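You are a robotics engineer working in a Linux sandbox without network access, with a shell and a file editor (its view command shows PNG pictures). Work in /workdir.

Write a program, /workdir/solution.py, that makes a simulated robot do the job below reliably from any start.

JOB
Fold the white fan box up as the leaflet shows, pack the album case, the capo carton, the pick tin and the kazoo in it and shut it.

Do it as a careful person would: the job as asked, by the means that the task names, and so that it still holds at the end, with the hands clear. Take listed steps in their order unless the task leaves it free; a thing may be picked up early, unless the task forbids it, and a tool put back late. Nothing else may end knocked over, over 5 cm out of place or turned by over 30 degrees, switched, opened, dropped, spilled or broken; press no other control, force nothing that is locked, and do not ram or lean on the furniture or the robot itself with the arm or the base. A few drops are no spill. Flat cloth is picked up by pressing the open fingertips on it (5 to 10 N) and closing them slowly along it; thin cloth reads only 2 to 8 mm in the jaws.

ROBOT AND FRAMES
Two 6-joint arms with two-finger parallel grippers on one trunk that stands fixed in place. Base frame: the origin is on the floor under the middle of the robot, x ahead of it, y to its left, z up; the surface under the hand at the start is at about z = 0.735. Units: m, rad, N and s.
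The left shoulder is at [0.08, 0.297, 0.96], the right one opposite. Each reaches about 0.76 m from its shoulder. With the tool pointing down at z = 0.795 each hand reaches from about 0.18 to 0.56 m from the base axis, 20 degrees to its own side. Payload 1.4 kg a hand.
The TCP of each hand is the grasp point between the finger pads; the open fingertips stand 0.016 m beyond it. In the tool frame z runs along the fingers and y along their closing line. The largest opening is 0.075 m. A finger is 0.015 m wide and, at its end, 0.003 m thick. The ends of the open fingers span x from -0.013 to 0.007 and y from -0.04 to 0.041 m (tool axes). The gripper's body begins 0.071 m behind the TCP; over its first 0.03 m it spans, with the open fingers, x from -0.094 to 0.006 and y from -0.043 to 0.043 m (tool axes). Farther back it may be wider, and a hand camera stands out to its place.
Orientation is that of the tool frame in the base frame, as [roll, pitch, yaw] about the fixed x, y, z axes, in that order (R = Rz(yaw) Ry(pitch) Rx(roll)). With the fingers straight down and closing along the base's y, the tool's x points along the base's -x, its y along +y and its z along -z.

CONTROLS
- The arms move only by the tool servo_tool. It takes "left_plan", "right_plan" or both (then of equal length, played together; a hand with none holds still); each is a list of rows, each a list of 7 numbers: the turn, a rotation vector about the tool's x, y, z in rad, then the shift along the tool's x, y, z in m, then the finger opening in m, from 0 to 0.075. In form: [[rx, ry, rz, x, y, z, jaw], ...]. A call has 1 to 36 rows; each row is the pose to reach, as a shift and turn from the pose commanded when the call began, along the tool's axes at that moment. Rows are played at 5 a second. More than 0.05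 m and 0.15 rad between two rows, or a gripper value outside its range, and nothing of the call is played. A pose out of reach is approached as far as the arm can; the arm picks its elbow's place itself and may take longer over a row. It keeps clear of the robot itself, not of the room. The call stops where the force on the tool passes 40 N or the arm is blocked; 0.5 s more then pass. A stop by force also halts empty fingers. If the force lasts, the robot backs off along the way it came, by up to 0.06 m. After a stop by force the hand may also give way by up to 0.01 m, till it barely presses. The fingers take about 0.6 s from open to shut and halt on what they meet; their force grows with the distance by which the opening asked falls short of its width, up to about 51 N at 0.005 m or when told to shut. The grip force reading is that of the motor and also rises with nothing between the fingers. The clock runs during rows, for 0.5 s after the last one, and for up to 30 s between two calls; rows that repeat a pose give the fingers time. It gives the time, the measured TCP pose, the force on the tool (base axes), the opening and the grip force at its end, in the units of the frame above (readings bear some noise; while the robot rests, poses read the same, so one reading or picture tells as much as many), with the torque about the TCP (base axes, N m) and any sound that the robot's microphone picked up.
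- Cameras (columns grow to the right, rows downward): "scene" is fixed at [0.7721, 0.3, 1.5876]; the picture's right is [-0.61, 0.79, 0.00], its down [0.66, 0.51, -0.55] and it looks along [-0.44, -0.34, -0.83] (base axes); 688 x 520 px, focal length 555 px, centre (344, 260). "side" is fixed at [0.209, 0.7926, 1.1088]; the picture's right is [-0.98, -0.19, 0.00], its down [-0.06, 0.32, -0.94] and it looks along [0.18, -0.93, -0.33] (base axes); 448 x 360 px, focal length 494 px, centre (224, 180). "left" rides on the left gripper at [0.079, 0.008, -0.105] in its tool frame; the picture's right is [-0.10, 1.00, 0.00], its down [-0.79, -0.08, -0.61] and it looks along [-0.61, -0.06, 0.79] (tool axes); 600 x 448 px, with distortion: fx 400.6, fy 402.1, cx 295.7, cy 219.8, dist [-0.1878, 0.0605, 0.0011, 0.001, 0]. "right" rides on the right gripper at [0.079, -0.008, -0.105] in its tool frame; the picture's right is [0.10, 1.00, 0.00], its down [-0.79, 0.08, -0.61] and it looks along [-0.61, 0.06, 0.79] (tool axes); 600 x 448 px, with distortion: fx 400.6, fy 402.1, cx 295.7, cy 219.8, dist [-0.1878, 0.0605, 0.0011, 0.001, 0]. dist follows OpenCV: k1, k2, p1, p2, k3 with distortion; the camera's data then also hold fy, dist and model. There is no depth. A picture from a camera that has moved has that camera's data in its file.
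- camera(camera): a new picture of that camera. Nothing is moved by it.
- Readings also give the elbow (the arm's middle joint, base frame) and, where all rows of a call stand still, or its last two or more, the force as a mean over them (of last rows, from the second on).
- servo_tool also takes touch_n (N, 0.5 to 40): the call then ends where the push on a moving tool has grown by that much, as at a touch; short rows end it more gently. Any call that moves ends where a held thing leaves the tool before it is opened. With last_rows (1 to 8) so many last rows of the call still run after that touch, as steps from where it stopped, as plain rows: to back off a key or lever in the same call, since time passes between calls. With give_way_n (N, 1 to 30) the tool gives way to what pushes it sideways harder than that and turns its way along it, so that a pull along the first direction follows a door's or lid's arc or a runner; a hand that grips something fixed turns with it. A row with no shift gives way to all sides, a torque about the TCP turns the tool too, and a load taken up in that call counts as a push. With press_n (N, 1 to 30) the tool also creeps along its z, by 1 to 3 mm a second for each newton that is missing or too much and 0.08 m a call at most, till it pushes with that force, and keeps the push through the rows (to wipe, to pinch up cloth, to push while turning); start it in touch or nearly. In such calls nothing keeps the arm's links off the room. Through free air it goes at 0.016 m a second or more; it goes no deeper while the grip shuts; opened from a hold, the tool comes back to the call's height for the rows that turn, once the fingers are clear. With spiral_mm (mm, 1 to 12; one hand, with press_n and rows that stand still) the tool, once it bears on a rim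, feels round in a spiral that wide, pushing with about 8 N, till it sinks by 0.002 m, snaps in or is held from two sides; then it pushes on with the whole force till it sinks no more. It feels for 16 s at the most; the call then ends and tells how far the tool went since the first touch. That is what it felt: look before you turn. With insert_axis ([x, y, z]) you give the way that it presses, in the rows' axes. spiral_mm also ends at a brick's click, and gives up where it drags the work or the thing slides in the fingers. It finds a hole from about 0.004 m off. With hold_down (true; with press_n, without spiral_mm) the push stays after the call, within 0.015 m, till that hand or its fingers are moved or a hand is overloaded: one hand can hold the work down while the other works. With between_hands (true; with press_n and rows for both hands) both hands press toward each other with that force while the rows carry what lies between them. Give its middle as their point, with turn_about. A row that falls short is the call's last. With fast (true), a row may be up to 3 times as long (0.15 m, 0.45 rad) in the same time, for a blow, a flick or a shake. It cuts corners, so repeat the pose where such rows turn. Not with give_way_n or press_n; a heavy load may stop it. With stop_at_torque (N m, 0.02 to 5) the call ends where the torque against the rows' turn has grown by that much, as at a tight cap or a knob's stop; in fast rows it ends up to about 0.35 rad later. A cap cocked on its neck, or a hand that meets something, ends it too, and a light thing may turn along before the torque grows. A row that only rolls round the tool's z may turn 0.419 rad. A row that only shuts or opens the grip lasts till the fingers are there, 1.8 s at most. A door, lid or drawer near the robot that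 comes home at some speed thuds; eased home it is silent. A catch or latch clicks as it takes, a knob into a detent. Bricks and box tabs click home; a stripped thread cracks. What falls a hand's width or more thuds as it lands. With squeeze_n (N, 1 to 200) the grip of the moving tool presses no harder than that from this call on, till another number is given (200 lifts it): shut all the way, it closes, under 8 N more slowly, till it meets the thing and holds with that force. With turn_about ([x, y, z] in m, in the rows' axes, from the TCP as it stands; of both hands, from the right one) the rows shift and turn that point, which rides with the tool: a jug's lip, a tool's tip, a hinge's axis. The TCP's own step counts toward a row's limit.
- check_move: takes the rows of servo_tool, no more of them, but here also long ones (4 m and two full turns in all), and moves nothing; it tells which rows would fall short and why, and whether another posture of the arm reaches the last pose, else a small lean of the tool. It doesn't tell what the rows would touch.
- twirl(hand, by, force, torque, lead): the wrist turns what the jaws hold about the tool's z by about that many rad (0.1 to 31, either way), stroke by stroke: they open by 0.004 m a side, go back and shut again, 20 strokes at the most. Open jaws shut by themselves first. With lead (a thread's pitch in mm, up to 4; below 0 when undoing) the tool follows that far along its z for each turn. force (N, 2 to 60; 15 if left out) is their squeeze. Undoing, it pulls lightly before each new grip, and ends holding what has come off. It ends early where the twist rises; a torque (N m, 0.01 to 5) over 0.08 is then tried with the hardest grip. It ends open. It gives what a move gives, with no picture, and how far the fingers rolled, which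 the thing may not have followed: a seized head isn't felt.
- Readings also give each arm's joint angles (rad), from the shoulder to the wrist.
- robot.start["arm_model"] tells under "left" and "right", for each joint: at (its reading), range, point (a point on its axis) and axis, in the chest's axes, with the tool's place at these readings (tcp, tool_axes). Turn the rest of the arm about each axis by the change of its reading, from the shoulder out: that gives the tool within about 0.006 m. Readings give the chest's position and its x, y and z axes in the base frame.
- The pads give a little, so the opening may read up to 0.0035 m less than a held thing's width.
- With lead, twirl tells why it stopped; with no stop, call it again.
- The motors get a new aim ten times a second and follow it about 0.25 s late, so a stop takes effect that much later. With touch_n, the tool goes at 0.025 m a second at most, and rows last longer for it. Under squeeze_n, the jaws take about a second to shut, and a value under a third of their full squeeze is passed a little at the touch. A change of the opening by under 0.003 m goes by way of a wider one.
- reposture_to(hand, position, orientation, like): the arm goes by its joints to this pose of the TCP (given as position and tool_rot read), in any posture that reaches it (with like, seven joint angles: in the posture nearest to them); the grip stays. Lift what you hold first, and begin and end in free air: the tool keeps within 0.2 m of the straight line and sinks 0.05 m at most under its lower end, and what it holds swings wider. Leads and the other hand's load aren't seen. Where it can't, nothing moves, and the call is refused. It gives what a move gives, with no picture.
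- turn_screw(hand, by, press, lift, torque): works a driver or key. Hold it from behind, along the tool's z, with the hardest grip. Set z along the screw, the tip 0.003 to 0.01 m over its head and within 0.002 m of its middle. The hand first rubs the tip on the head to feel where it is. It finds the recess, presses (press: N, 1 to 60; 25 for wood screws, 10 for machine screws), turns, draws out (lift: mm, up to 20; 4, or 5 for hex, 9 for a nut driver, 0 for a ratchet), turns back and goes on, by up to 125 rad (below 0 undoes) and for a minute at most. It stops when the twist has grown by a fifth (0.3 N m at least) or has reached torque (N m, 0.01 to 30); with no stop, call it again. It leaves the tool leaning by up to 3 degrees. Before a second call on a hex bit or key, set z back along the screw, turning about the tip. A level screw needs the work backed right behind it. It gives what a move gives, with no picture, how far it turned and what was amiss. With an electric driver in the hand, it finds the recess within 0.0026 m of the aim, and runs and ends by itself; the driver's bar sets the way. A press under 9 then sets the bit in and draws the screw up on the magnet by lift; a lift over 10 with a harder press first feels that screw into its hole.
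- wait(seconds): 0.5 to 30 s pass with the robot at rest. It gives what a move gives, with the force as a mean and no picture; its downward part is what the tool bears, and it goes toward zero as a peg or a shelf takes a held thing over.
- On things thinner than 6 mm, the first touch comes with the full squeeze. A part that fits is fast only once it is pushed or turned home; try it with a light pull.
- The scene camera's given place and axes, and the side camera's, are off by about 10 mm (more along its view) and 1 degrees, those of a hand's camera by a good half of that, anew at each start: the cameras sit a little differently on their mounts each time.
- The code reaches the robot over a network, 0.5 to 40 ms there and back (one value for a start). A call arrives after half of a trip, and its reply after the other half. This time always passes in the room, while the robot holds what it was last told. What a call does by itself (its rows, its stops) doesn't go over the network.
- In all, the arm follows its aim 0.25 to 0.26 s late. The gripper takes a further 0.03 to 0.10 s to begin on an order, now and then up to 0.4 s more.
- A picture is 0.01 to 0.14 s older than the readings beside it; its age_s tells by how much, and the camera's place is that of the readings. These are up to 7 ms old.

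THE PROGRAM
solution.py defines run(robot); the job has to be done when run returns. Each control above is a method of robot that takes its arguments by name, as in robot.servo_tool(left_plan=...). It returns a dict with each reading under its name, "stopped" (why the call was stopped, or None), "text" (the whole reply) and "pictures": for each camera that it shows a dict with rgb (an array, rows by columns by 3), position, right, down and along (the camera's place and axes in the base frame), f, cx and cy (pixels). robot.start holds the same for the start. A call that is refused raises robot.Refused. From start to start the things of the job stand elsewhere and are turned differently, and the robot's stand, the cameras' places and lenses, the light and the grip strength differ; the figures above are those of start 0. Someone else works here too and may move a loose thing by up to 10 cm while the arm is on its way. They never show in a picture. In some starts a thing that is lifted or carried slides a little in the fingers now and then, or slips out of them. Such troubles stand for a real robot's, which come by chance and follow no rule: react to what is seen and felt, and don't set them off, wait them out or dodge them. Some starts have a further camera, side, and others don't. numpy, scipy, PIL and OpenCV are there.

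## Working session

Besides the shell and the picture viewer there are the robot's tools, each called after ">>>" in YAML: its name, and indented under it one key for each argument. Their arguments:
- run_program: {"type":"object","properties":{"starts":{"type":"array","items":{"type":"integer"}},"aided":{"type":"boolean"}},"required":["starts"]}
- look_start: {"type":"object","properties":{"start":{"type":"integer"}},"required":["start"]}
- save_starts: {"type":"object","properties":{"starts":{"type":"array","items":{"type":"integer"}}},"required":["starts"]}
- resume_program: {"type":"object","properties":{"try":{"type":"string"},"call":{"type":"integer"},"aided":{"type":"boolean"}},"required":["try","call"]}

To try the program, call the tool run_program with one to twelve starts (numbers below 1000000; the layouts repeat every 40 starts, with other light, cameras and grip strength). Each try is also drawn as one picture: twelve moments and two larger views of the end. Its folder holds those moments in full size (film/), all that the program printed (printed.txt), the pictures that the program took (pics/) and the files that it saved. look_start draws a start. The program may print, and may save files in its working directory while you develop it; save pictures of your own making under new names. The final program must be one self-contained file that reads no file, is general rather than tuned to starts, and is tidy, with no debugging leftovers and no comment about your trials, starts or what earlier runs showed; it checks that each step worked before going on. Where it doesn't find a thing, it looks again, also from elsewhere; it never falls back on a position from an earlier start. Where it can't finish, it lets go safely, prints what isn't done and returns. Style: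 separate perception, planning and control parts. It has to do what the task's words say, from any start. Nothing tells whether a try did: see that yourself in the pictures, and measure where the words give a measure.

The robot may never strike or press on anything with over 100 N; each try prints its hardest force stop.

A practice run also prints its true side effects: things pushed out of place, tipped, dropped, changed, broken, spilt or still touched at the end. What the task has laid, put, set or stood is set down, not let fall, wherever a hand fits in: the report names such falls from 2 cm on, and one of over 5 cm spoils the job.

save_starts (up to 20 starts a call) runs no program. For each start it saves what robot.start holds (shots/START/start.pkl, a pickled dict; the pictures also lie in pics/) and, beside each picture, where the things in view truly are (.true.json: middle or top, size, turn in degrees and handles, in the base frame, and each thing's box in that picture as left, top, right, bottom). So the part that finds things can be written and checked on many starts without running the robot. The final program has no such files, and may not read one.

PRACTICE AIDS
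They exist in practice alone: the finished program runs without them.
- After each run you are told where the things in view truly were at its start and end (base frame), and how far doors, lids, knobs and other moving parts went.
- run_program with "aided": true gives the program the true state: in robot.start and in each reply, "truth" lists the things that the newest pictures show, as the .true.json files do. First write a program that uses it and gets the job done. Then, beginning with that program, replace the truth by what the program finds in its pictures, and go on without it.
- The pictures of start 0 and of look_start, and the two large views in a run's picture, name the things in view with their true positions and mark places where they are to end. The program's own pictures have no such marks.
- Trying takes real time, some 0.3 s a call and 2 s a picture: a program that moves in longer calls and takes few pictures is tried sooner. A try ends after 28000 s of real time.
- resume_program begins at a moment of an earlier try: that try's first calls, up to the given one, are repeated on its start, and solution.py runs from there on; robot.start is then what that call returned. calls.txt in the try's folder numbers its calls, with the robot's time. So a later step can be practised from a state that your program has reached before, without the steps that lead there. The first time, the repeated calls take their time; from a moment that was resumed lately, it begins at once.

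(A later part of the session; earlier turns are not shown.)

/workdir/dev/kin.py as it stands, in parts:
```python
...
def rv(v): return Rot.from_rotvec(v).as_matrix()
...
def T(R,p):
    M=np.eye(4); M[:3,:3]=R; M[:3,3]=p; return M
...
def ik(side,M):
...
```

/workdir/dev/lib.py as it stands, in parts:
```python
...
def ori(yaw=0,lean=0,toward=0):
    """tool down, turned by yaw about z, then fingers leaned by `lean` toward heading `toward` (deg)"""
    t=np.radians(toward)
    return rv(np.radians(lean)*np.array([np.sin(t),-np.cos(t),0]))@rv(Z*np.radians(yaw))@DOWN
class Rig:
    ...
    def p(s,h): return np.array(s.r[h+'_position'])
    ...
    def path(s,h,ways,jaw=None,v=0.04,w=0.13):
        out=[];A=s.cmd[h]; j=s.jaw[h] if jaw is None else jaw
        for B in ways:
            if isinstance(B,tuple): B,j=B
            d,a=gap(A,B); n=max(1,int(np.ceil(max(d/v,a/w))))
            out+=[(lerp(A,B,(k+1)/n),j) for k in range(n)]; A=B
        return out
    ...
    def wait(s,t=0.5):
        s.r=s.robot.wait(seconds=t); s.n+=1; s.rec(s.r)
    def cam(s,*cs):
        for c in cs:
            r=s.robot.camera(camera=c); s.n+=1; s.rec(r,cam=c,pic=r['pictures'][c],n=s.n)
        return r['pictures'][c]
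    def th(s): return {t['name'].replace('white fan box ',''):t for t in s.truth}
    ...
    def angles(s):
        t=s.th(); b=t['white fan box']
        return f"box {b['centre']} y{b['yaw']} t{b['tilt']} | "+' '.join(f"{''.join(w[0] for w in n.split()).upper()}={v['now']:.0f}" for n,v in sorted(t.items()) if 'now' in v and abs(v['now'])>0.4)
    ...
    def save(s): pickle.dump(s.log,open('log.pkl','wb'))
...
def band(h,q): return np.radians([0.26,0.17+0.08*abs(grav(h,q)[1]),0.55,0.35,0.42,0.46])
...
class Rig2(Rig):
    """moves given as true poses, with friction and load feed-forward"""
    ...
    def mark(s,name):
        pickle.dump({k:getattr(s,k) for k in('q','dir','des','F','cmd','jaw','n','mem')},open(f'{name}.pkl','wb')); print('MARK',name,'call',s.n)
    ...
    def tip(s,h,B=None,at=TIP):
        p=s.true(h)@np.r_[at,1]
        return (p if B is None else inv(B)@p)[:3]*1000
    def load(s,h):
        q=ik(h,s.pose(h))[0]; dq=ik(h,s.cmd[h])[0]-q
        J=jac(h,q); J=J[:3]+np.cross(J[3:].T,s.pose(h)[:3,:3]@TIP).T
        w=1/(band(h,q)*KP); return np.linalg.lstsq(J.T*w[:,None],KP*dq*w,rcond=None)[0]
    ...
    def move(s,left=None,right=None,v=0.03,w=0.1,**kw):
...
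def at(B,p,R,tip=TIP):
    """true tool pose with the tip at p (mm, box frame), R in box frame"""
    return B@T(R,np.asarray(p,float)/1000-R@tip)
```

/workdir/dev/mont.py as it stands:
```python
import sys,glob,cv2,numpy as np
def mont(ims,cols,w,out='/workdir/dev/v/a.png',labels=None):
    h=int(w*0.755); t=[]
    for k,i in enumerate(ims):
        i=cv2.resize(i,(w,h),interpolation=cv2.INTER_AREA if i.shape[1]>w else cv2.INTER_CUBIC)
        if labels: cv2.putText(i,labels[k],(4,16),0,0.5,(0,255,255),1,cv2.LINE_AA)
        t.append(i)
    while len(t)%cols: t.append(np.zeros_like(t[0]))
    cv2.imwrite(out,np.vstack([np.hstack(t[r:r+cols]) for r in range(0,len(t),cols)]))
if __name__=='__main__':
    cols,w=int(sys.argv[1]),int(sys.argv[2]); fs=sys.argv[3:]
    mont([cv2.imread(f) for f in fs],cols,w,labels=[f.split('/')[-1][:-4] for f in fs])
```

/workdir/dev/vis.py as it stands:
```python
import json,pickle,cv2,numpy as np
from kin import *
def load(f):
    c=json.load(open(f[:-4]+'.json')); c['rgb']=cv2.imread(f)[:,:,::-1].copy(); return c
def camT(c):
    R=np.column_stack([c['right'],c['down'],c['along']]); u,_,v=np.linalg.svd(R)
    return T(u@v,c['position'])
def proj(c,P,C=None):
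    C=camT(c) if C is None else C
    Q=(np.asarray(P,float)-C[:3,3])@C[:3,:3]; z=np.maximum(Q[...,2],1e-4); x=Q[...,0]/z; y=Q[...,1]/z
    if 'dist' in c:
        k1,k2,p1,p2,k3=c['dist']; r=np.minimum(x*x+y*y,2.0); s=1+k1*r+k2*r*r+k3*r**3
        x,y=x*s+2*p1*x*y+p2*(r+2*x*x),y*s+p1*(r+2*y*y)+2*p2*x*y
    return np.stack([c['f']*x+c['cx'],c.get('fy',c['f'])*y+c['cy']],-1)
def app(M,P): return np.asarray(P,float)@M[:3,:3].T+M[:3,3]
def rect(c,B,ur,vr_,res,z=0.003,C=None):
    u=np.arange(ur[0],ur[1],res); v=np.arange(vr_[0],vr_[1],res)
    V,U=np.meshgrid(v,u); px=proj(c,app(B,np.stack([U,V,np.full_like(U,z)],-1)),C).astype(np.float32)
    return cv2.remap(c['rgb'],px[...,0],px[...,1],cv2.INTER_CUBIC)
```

```bash
cd /workdir; python3 - <<'E'
import re
s=open('dev/lib.py').read()
s=s.replace("dq=ik(h,s.cmd[h])[0]-q\n","dq=ik(h,s.cmd[h])[0]-q-band(h,q)*s.dir[h]\n")
open('dev/lib.py','w').write(s)
E
cat > solution.py <<'E'
import sys; sys.path.insert(0,'/workdir/dev')
from lib import *
def run(robot):
    g=Rig2(robot); B=T(rv(Z*np.radians(8.0)),[0.3352,-0.064,0.735]); Rb=B[:3,:3]
    np.set_printoptions(precision=1)
    def ang(n): return g.th()[n]['now']
    try:
        RL=ori(-50,35,-50)
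        R=ori(90,5,180); tp=np.array([0.003,-.0375,.016]); A=lambda p: at(B,p,R,tp); v=-20
        g.move(right=[dict(M=A([153,v,100]),jaw=.075)])
        g.move(left=[dict(M=at(B,[-25,10,60],RL),jaw=0.07),at(B,[-25,10,10],RL)])
        g.move(left=[dict(M=at(B,[-25,10,3],RL),F=[0,0,-12])]); g.cam('side')
        for Fin in (4,6,8):
            g.move(right=[dict(M=A([151,v,30]),F=[0,0,0]),A([151,v,8])])
            g.move(right=[dict(M=A([151,v,-1]),F=[0,0,-1])]); p0=g.tip('right',B,tp)
            g.move(right=[dict(M=A([142,v,p0[2]]),F=Rb@[-2,0,-1],n=4)]); p=g.tip('right',B,tp); print(Fin,'down',p0,'push',p,g.load('right'),g.angles())
            W=[dict(M=A(p),F=Rb@[-Fin,0,0],n=2)]
            for a in (8,16,24,32,40):
                t=np.radians(a); d=np.array([np.cos(t),0,np.sin(t)])
                W.append(dict(M=A(p+53*(d-X)),F=Rb@(-Fin*d+1.5*np.cross(d,Y)),n=1))
            g.move(right=W); print('   top',g.tip('right',B,tp),g.load('right'),g.angles()); g.cam('side')
            g.move(right=[dict(M=A([155,v,35]),F=[0,0,0],n=6)]); print('   released',g.angles())
            if ang('left side')>8: break
        else: return
        R=ori(0,8,0); tp=np.array([0.007,0,.016])
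        g.move(right=[A([165,v,100])]); g.move(right=[dict(M=A([165,v,100]),jaw=0,n=3),A([155,v,2])]); g.mark('under')
        for a in (30,50,70,90,105,120,135,150):
            r=min(45,20/np.sin(np.radians(a))); W=[]
            t=np.radians(a); p=np.array([91.5+r*np.cos(t),v,r*np.sin(t)]) if a>90 else np.array([91.5+(53*np.cos(t) if a<90 else 0),v,5 if a<40 else 20])
            if a>90: p=np.array([91.5+40*np.cos(t),v,40*np.sin(t)]); W=[A([91.5,v,40])]
            g.move(right=W+[dict(M=A(p),F=Rb@[-1,0,0],v=.012)]); s=f"{g.tip('right',B,tp)} {g.load('right')} {ang('left side')}"
            g.move(right=[dict(M=A([p[0]+45,v,p[2]]),F=[0,0,0],v=.015)]); print(a,s,'->',g.angles())
        g.cam('side'); g.wait(10); print(g.angles()); g.wait(30); print(g.angles())
    finally: g.save()
E
```

```text
(no output)
```

>>> run_program:
  starts: [0]
  aided: true

```text
start 0: the program ran to its end; ended at 31 s after 24 calls; force stops 0; side effects: fan box is still touched; picture: runs/011_start0/film.png
truly, at the start (base frame, m): white fan box middle [0.335, -0.064, 0.736], turned -172.0 degrees; album case middle [0.357, 0.255, 0.754], turned -84.0 degrees; white fan box inside top [0.335, -0.066, 0.738], turned -172.0 degrees; capo carton middle [0.432, 0.265, 0.755], turned -81.0 degrees; pick tin middle [0.279, 0.245, 0.753], turned -87.0 degrees; kazoo middle [0.501, 0.274, 0.756], turned -86.0 degrees; white fan box right side middle [0.218, -0.081, 0.736], turned to 0.0 degrees (shut 90.0, open 0.0); white fan box front wall middle [0.32, 0.043, 0.736], turned to -0.0 degrees (shut 90.0, open 0.0); white fan box right front ear middle [0.203, 0.026, 0.736], turned to -0.0 degrees (shut 90.0, open 0.0); white fan box wall top middle [0.316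, 0.073, 0.736], turned to -0.0 degrees (shut 90.0, open 0.0); white fan box inner wall middle [0.312, 0.102, 0.736], turned to 0.0 degrees (shut 90.0, open 0.0); white fan box right back ear middle [0.233, -0.187, 0.736], turned to 0.0 degrees (shut 90.0, open 0.0); white fan box back wall middle [0.35, -0.171, 0.736], turned to -0.0 degrees (shut 90.0, open 0.0); white fan box left side middle [0.452, -0.048, 0.736], turned to 0.0 degrees (shut 90.0, open 0.0); white fan box left front ear middle [0.437, 0.059, 0.736], turned to -0.0 degrees (shut 90.0, open 0.0); goods board middle [0.39, 0.259, 0.739], turned -82.0 degrees
truly, at the end (base frame, m): white fan box middle [0.335, -0.065, 0.736], turned -172.0 degrees; album case middle [0.357, 0.255, 0.754], turned -84.0 degrees; white fan box inside top [0.335, -0.066, 0.738], turned -172.0 degrees; capo carton middle [0.432, 0.265, 0.755], turned -81.0 degrees; pick tin middle [0.279, 0.245, 0.753], turned -87.0 degrees; kazoo middle [0.501, 0.274, 0.756], turned -86.0 degrees; white fan box left side middle [0.452, -0.049, 0.738], turned to 2.7 degrees (shut 90.0, open 0.0); white fan box right side middle [0.218, -0.081, 0.736], turned to 0.0 degrees (shut 90.0, open 0.0); white fan box front wall middle [0.32, 0.043, 0.737], turned to 0.0 degrees (shut 90.0, open 0.0); white fan box left back ear middle [0.467, -0.155, 0.738], turned to 0.0 degrees (shut 90.0, open 0.0); white fan box wall top middle [0.316, 0.072, 0.737], turned to -0.0 degrees (shut 90.0, open 0.0); white fan box right front ear middle [0.204, 0.026, 0.737], turned to 0.0 degrees (shut 90.0, open 0.0); white fan box left front ear middle [0.437, 0.058, 0.738], turned to 0.0 degrees (shut 90.0, open 0.0); white fan box back wall middle [0.35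, -0.172, 0.736], turned to 0.0 degrees (shut 90.0, open 0.0); white fan box inner wall middle [0.312, 0.101, 0.737], turned to -0.0 degrees (shut 90.0, open 0.0); white fan box right back ear middle [0.233, -0.187, 0.737], turned to 0.0 degrees (shut 90.0, open 0.0)
truly, parts that move: white fan box right side turns from 90 (shut) to 0 (open) degrees: 0 at the start, 0 to 0 on the way, 0 at the end; white fan box front wall turns from 90 (shut) to 0 (open) degrees: -0 at the start, -0 to -0 on the way, 0 at the end; white fan box right front ear turns from 90 (shut) to 0 (open) degrees: -0 at the start, -0 to -0 on the way, 0 at the end; white fan box wall top turns from 90 (shut) to 0 (open) degrees: -0 at the start, -0 to -0 on the way, -0 at the end; white fan box inner wall turns from 90 (shut) to 0 (open) degrees: 0 at the start, 0 to 0 on the way, -0 at the end; white fan box right back ear turns from 90 (shut) to 0 (open) degrees: 0 at the start, 0 to 0 on the way, 0 at the end; white fan box back wall turns from 90 (shut) to 0 (open) degrees: -0 at the start, -0 to -0 on the way, 0 at the end; white fan box left side turns from 90 (shut) to 0 (open) degrees: 0 at the start, 0 to 18.5 on the way, 2.7 at the end
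4 down [150.1 -20.1  -2.8] push [143.  -18.8  -2. ] [-2.4 -0.5 -0. ] box [0.335, -0.064, 0.736] y-172.0 t0 | 
   top [123.9 -24.7  15. ] [-3.8  0.4  3. ] box [0.335, -0.064, 0.736] y-172.0 t0 | 
   released box [0.335, -0.064, 0.736] y-172.0 t0 | 
6 down [149.2 -21.9  -2.6] push [142.3 -21.3  -1.6] [-1.9 -0.1 -1.1] box [0.335, -0.064, 0.736] y-172.0 t0 | 
   top [124.2 -24.5  17.1] [-5.3 -0.4  3.7] box [0.335, -0.064, 0.736] y-172.0 t0 | 
   released box [0.335, -0.064, 0.736] y-172.0 t0 | 
8 down [148.1 -21.8  -2.7] push [142.9 -21.3  -1.7] [-2.2 -0.1 -0.6] box [0.335, -0.064, 0.736] y-172.0 t0 | 
   top [134.9 -21.3  15.3] [-8.4 -1.   1.4] box [0.335, -0.065, 0.736] y-172.0 t0 | LS=18
   released box [0.335, -0.065, 0.736] y-172.0 t0 | LS=3
```

```bash
cd /workdir; cat > solution.py <<'E'
import sys; sys.path.insert(0,'/workdir/dev')
from lib import *
def run(robot):
    g=Rig2(robot); B=T(rv(Z*np.radians(8.0)),[0.3352,-0.064,0.735]); Rb=B[:3,:3]
    np.set_printoptions(precision=1)
    def ang(n): return g.th()[n]['now']
    try:
        RL=ori(-50,35,-50)
        R=ori(90,5,180); tp=np.array([0.003,-.0375,.016]); A=lambda p: at(B,p,R,tp); v=-20
        g.move(right=[dict(M=A([153,v,100]),jaw=.075)])
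        g.move(left=[dict(M=at(B,[-25,20,60],RL),jaw=0.07),at(B,[-25,20,10],RL)])
        g.move(left=[dict(M=at(B,[-25,20,3],RL),F=[0,0,-20])]); g.cam('side')
        for Fin in (8,10,12):
            g.move(right=[dict(M=A([151,v,30]),F=[0,0,0]),A([151,v,8])])
            g.move(right=[dict(M=A([151,v,-1]),F=[0,0,-1])]); p0=g.tip('right',B,tp)
            g.move(right=[dict(M=A([142,v,p0[2]]),F=Rb@[-2,0,-1],n=4)]); p=g.tip('right',B,tp)
            W=[dict(M=A(p),F=Rb@[-Fin,0,0],n=2)]
            for a in (8,16,24,32,40,48):
                t=np.radians(a); d=np.array([np.cos(t),0,np.sin(t)])
                W.append(dict(M=A(p+53*(d-X)),F=Rb@(-Fin*d*(1 if a<30 else .7)+min(4,a/4)*np.cross(d,Y)),n=1))
            g.move(right=W); print(Fin,'top',g.tip('right',B,tp),g.load('right'),g.angles()); g.cam('side')
            g.move(right=[dict(M=A([150,v,45]),F=[0,0,0],n=6)]); print('   released',g.angles())
            if ang('left side')>8: break
        else: return
        R=ori(0,8,0); tp=np.array([0.007,0,.016]); v=-50
        g.move(right=[dict(M=g.des['right']@T(np.eye(3),[0,0,-.04]))]); g.move(right=[dict(M=A([165,v,80]),jaw=0),A([155,v,1])]); g.mark('under')
        for a in (50,70,90,105,120,135,150):
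            t=np.radians(a); d=np.array([np.cos(t),0,np.sin(t)]); a0=np.radians(ang('left side'))
            z0=max(1,min(30,53*np.sin(a0)-14))
            p=np.array([91.5+53*np.cos(t),v,53*np.sin(t)-16]) if a<90 else np.array([91.5+42*np.cos(t),v,42*np.sin(t)])
            g.move(right=[A([91.5+53*np.cos(a0)+6,v,z0]),dict(M=A(p),F=Rb@(3*np.cross(d,Y)),n=8)]); s=f"{g.tip('right',B,tp)} {g.load('right')} {ang('left side')}"
            g.move(right=[dict(M=A([p[0]+40,v,p[2]+(15 if a>110 else 0)]),F=[0,0,0],n=6)]); print(a,s,'->',g.angles())
        g.cam('side'); g.wait(10); print(g.angles()); g.wait(30); print(g.angles())
    finally: g.save()
E
```

```text
(no output)
```

>>> run_program:
  starts: [0]
  aided: true

```text
start 0: the program ran to its end; ended at 108 s after 43 calls; force stops 0; side effects: fan box is still touched; picture: runs/012_start0/film.png
truly, at the start (base frame, m): white fan box middle [0.335, -0.064, 0.736], turned -172.0 degrees; album case middle [0.357, 0.255, 0.754], turned -84.0 degrees; white fan box inside top [0.335, -0.066, 0.738], turned -172.0 degrees; capo carton middle [0.432, 0.265, 0.755], turned -81.0 degrees; pick tin middle [0.279, 0.245, 0.753], turned -87.0 degrees; kazoo middle [0.501, 0.274, 0.756], turned -86.0 degrees; white fan box right side middle [0.218, -0.081, 0.736], turned to 0.0 degrees (shut 90.0, open 0.0); white fan box front wall middle [0.32, 0.043, 0.736], turned to -0.0 degrees (shut 90.0, open 0.0); white fan box right front ear middle [0.203, 0.026, 0.736], turned to -0.0 degrees (shut 90.0, open 0.0); white fan box wall top middle [0.316, 0.073, 0.736], turned to -0.0 degrees (shut 90.0, open 0.0); white fan box inner wall middle [0.312, 0.102, 0.736], turned to 0.0 degrees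 (shut 90.0, open 0.0); white fan box right back ear middle [0.233, -0.187, 0.736], turned to 0.0 degrees (shut 90.0, open 0.0); white fan box back wall middle [0.35, -0.171, 0.736], turned to -0.0 degrees (shut 90.0, open 0.0); white fan box left side middle [0.452, -0.048, 0.736], turned to 0.0 degrees (shut 90.0, open 0.0); white fan box left front ear middle [0.437, 0.059, 0.736], turned to -0.0 degrees (shut 90.0, open 0.0); goods board middle [0.39, 0.259, 0.739], turned -82.0 degrees
truly, at the end (base frame, m): white fan box middle [0.332, -0.067, 0.736], turned -174.0 degrees; album case middle [0.357, 0.255, 0.754], turned -84.0 degrees; white fan box inside top [0.332, -0.069, 0.738], turned -174.0 degrees; capo carton middle [0.432, 0.265, 0.755], turned -81.0 degrees; pick tin middle [0.279, 0.245, 0.753], turned -87.0 degrees; kazoo middle [0.501, 0.274, 0.756], turned -86.0 degrees; white fan box left side middle [0.445, -0.055, 0.751], turned to 33.6 degrees (shut 90.0, open 0.0); white fan box left back ear middle [0.457, -0.162, 0.751], turned to 0.0 degrees (shut 90.0, open 0.0); white fan box front wall middle [0.32, 0.04, 0.737], turned to 0.0 degrees (shut 90.0, open 0.0); white fan box right side middle [0.215, -0.08, 0.737], turned to 0.0 degrees (shut 90.0, open 0.0); white fan box wall top middle [0.317, 0.07, 0.737], turned to -0.0 degrees (shut 90.0, open 0.0); white fan box right front ear middle [0.203, 0.027, 0.737], turned to 0.0 degrees (shut 90.0, open 0.0); white fan box back wall middle [0.344, -0.175, 0.736], turned to 0.0 degrees (shut 90.0, open 0.0); white fan box inner wall middle [0.314, 0.099, 0.737], turned to -0.0 degrees (shut 90.0, open 0.0); white fan box left front ear middle [0.433, 0.052, 0.751], turned to -0.0 degrees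 (shut 90.0, open 0.0); white fan box right back ear middle [0.227, -0.187, 0.737], turned to 0.0 degrees (shut 90.0, open 0.0)
truly, parts that move: white fan box right side turns from 90 (shut) to 0 (open) degrees: 0 at the start, 0 to 0 on the way, 0 at the end; white fan box front wall turns from 90 (shut) to 0 (open) degrees: -0 at the start, -0 to -0 on the way, 0 at the end; white fan box right front ear turns from 90 (shut) to 0 (open) degrees: -0 at the start, -0 to -0 on the way, 0 at the end; white fan box wall top turns from 90 (shut) to 0 (open) degrees: -0 at the start, -0 to -0 on the way, -0 at the end; white fan box inner wall turns from 90 (shut) to 0 (open) degrees: 0 at the start, 0 to 0 on the way, -0 at the end; white fan box right back ear turns from 90 (shut) to 0 (open) degrees: 0 at the start, 0 to 0 on the way, 0 at the end; white fan box back wall turns from 90 (shut) to 0 (open) degrees: -0 at the start, -0 to -0 on the way, 0 at the end; white fan box left side turns from 90 (shut) to 0 (open) degrees: 0 at the start, 0 to 89.6 on the way, 33.6 at the end
8 top [123.4 -26.4  19.9] [-7.6  0.2  6.4] box [0.335, -0.065, 0.736] y-173.0 t0 | 
   released box [0.334, -0.065, 0.736] y-173.0 t0 | 
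10 top [124.5 -26.   24. ] [-8.2 -0.5  2.7] box [0.334, -0.066, 0.736] y-173.0 t0 | LS=5
   released box [0.334, -0.066, 0.736] y-173.0 t0 | LS=5
12 top [125.4 -23.1  22.8] [-9.4 -0.8  2.9] box [0.332, -0.067, 0.736] y-174.0 t0 | LS=32
   released box [0.332, -0.067, 0.736] y-174.0 t0 | LS=12
MARK under call 26
50 [112.5 -52.8  25.6] [-0.6  0.3  2.7] 11.8 -> box [0.332, -0.067, 0.736] y-174.0 t0 | LS=12
70 [ 91.3 -53.2  31.5] [-0.5  0.1  2.1] 13.1 -> box [0.332, -0.067, 0.736] y-174.0 t0 | LS=13
90 [101.4 -49.2  41.2] [-5.1 -1.   3.3] 70.4 -> box [0.332, -0.067, 0.736] y-174.0 t0 | LS=33
105 [ 88.5 -48.6  41.3] [-4.3 -0.7  1. ] 85.8 -> box [0.332, -0.067, 0.736] y-174.0 t0 | LS=41
120 [ 84.5 -48.   43.5] [-4.4 -0.7 -1.9] 89.6 -> box [0.332, -0.067, 0.736] y-174.0 t0 | LS=44
135 [ 42.4 -56.   20.7] [-0.3  0.   2. ] 33.7 -> box [0.332, -0.067, 0.736] y-174.0 t0 | LS=34
150 [ 39.5 -54.5  11.8] [0.  0.2 0.2] 33.6 -> box [0.332, -0.067, 0.736] y-174.0 t0 | LS=34
box [0.332, -0.067, 0.736] y-174.0 t0 | LS=34
box [0.332, -0.067, 0.736] y-174.0 t0 | LS=34
```

```bash
cd /workdir
cat > solution.py <<'E'
import sys; sys.path.insert(0,'/workdir/dev')
from lib import *
def run(robot):
    g=Rig2(robot,'/workdir/runs/012_start0/under.pkl'); B=T(rv(Z*np.radians(6.2)),[0.332,-0.067,0.735]); Rb=B[:3,:3]
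    np.set_printoptions(precision=1)
    def ang(n): return g.th()[n]['now']
    try:
        g.cam('side')
        R=ori(0,8,0); tp=np.array([0.007,0,.016]); A=lambda p: at(B,p,R,tp); v=-40
        st=lambda: f"{g.tip('right',B,tp)} {g.load('right')} {ang('left side')}"
        g.move(right=[A([152,v,0]),dict(M=A([140,v,0]),F=Rb@[-5,0,0],n=4)]); print(st())
        for u,z in ((138,5),(132,12),(122,18),(108,22)):
            g.move(right=[dict(M=A([u,v,z]),F=Rb@[-5,0,2.5],n=3)]); print(st())
        def to(a,hold=0):
            t=np.radians(a); d=np.array([np.cos(t),0,np.sin(t)]); n=np.cross(d,Y); W=[]
            a0=ang('left side'); W=[dict(M=A([91.5+30/np.tan(np.radians(min(a0,90)))+12,v,28]),F=[0,0,0])]
            for b in np.arange(90,a+1,10):
                t=np.radians(b); d=np.array([np.cos(t),0,np.sin(t)]); n=np.cross(d,Y)
                W.append(dict(M=A(np.array([91.5,v,1.2])+30*d-1.2*n),F=Rb@(6*n),n=6 if b==90 else 1))
            g.move(right=W); s=st()
            if hold: g.wait(hold); s+=' | '+st()
            if a>150: g.cam('side')
            W=[dict(M=w['M'],F=[0,0,0],n=1) for w in W[:0:-1]]
            g.move(right=W+[dict(M=A([140,v,30]),F=[0,0,0])]); print(a,hold,s,'->',g.angles())
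        to(90); to(90); to(90,20); to(120); to(150); to(180); g.mark('over'); to(180,20); g.wait(20); print(g.angles())
    finally: g.save()
E
```

```text
(no output)
```

>>> resume_program:
  try: "012_start0"
  call: 26
  aided: true

```text
start 0: the program crashed; ended at 46 s after 8 calls; force stops 0; side effects: fan box is still touched; fan box left side is still touched; picture: runs/013_start0/film.png
truly, at the start (base frame, m): white fan box middle [0.335, -0.064, 0.736], turned -172.0 degrees; album case middle [0.357, 0.255, 0.754], turned -84.0 degrees; white fan box inside top [0.335, -0.066, 0.738], turned -172.0 degrees; capo carton middle [0.432, 0.265, 0.755], turned -81.0 degrees; pick tin middle [0.279, 0.245, 0.753], turned -87.0 degrees; kazoo middle [0.501, 0.274, 0.756], turned -86.0 degrees; white fan box right side middle [0.218, -0.081, 0.736], turned to 0.0 degrees (shut 90.0, open 0.0); white fan box front wall middle [0.32, 0.043, 0.736], turned to -0.0 degrees (shut 90.0, open 0.0); white fan box right front ear middle [0.203, 0.026, 0.736], turned to -0.0 degrees (shut 90.0, open 0.0); white fan box wall top middle [0.316, 0.073, 0.736], turned to -0.0 degrees (shut 90.0, open 0.0); white fan box inner wall middle [0.312, 0.102, 0.736], turned to 0.0 degrees (shut 90.0, open 0.0); white fan box right back ear middle [0.233, -0.187, 0.736], turned to 0.0 degrees (shut 90.0, open 0.0); white fan box back wall middle [0.35, -0.171, 0.736], turned to -0.0 degrees (shut 90.0, open 0.0); white fan box left side middle [0.452, -0.048, 0.736], turned to 0.0 degrees (shut 90.0, open 0.0); white fan box left front ear middle [0.437, 0.059, 0.736], turned to -0.0 degrees (shut 90.0, open 0.0); goods board middle [0.39, 0.259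, 0.739], turned -82.0 degrees
truly, at the end (base frame, m): white fan box middle [0.332, -0.067, 0.736], turned -174.0 degrees; album case middle [0.357, 0.255, 0.754], turned -84.0 degrees; white fan box inside top [0.332, -0.069, 0.738], turned -174.0 degrees; capo carton middle [0.432, 0.265, 0.755], turned -81.0 degrees; pick tin middle [0.279, 0.245, 0.753], turned -87.0 degrees; kazoo middle [0.501, 0.274, 0.756], turned -86.0 degrees; white fan box left side middle [0.435, -0.056, 0.76], turned to 62.7 degrees (shut 90.0, open 0.0); white fan box left back ear middle [0.446, -0.163, 0.76], turned to 0.0 degrees (shut 90.0, open 0.0); white fan box front wall middle [0.32, 0.04, 0.737], turned to 0.0 degrees (shut 90.0, open 0.0); white fan box right side middle [0.214, -0.08, 0.737], turned to 0.0 degrees (shut 90.0, open 0.0); white fan box wall top middle [0.316, 0.07, 0.737], turned to -0.0 degrees (shut 90.0, open 0.0); white fan box right front ear middle [0.202, 0.027, 0.737], turned to 0.0 degrees (shut 90.0, open 0.0); white fan box inner wall middle [0.313, 0.099, 0.737], turned to -0.0 degrees (shut 90.0, open 0.0); white fan box back wall middle [0.343, -0.175, 0.736], turned to 0.0 degrees (shut 90.0, open 0.0); white fan box left front ear middle [0.423, 0.051, 0.76], turned to 0.0 degrees (shut 90.0, open 0.0); white fan box right back ear middle [0.226, -0.187, 0.737], turned to 0.0 degrees (shut 90.0, open 0.0)
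truly, parts that move: white fan box right side turns from 90 (shut) to 0 (open) degrees: 0 at the start, 0 to 0 on the way, 0 at the end; white fan box front wall turns from 90 (shut) to 0 (open) degrees: -0 at the start, -0 to -0 on the way, 0 at the end; white fan box right front ear turns from 90 (shut) to 0 (open) degrees: -0 at the start, -0 to -0 on the way, 0 at the end; white fan box wall top turns from 90 (shut) to 0 (open) degrees: -0 at the start, -0 to -0 on the way, -0 at the end; white fan box inner wall turns from 90 (shut) to 0 (open) degrees: 0 at the start, 0 to 0 on the way, -0 at the end; white fan box right back ear turns from 90 (shut) to 0 (open) degrees: 0 at the start, 0 to 0 on the way, 0 at the end; white fan box back wall turns from 90 (shut) to 0 (open) degrees: -0 at the start, -0 to -0 on the way, 0 at the end; white fan box left side turns from 90 (shut) to 0 (open) degrees: 0 at the start, 0 to 62.7 on the way, 62.7 at the end
[138.3 -41.3   0.3] [-5.2 -0.5  2.5] 14.8
[137.2 -41.2   5.6] [-5.2 -0.4  3.9] 20.5
[133.8 -41.6  13.8] [-5.3 -0.2  2.7] 30.0
[129.8 -41.7  20.2] [-6.4 -0.4  3.4] 38.0
[120.5 -41.6  29.7] [-6.5  0.1  0.8] 52.8
Traceback (most recent call last):
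  File "solution.py", line 25, in run
    to(90); to(90); to(90,20); to(120); to(150); to(180); g.mark('over'); to(180,20); g.wait(20); print(g.angles())
    ~~^^^^
  File "solution.py", line 24, in to
    g.move(right=W+[dict(M=A([140,v,30]),F=[0,0,0])]); print(a,hold,s,'->',g.angles())
    ~~~~~~^^^^^^^^^^^^^^^^^^^^^^^^^^^^^^^^^^^^^^^^^^^
  File "/workdir/dev/lib.py", line 122, in move
    r=s.rows({h:p[k:k+36] for h,p in plans.items()},**kw)
  File "/workdir/dev/lib.py", line 28, in rows
    s.r=r=s.robot.servo_tool(**a,**kw); s.n+=1
          ~~~~~~~~~~~~~~~~~~^^^^^^^^^^
Refused: row 1 steps farther than a row can; nothing moved
```

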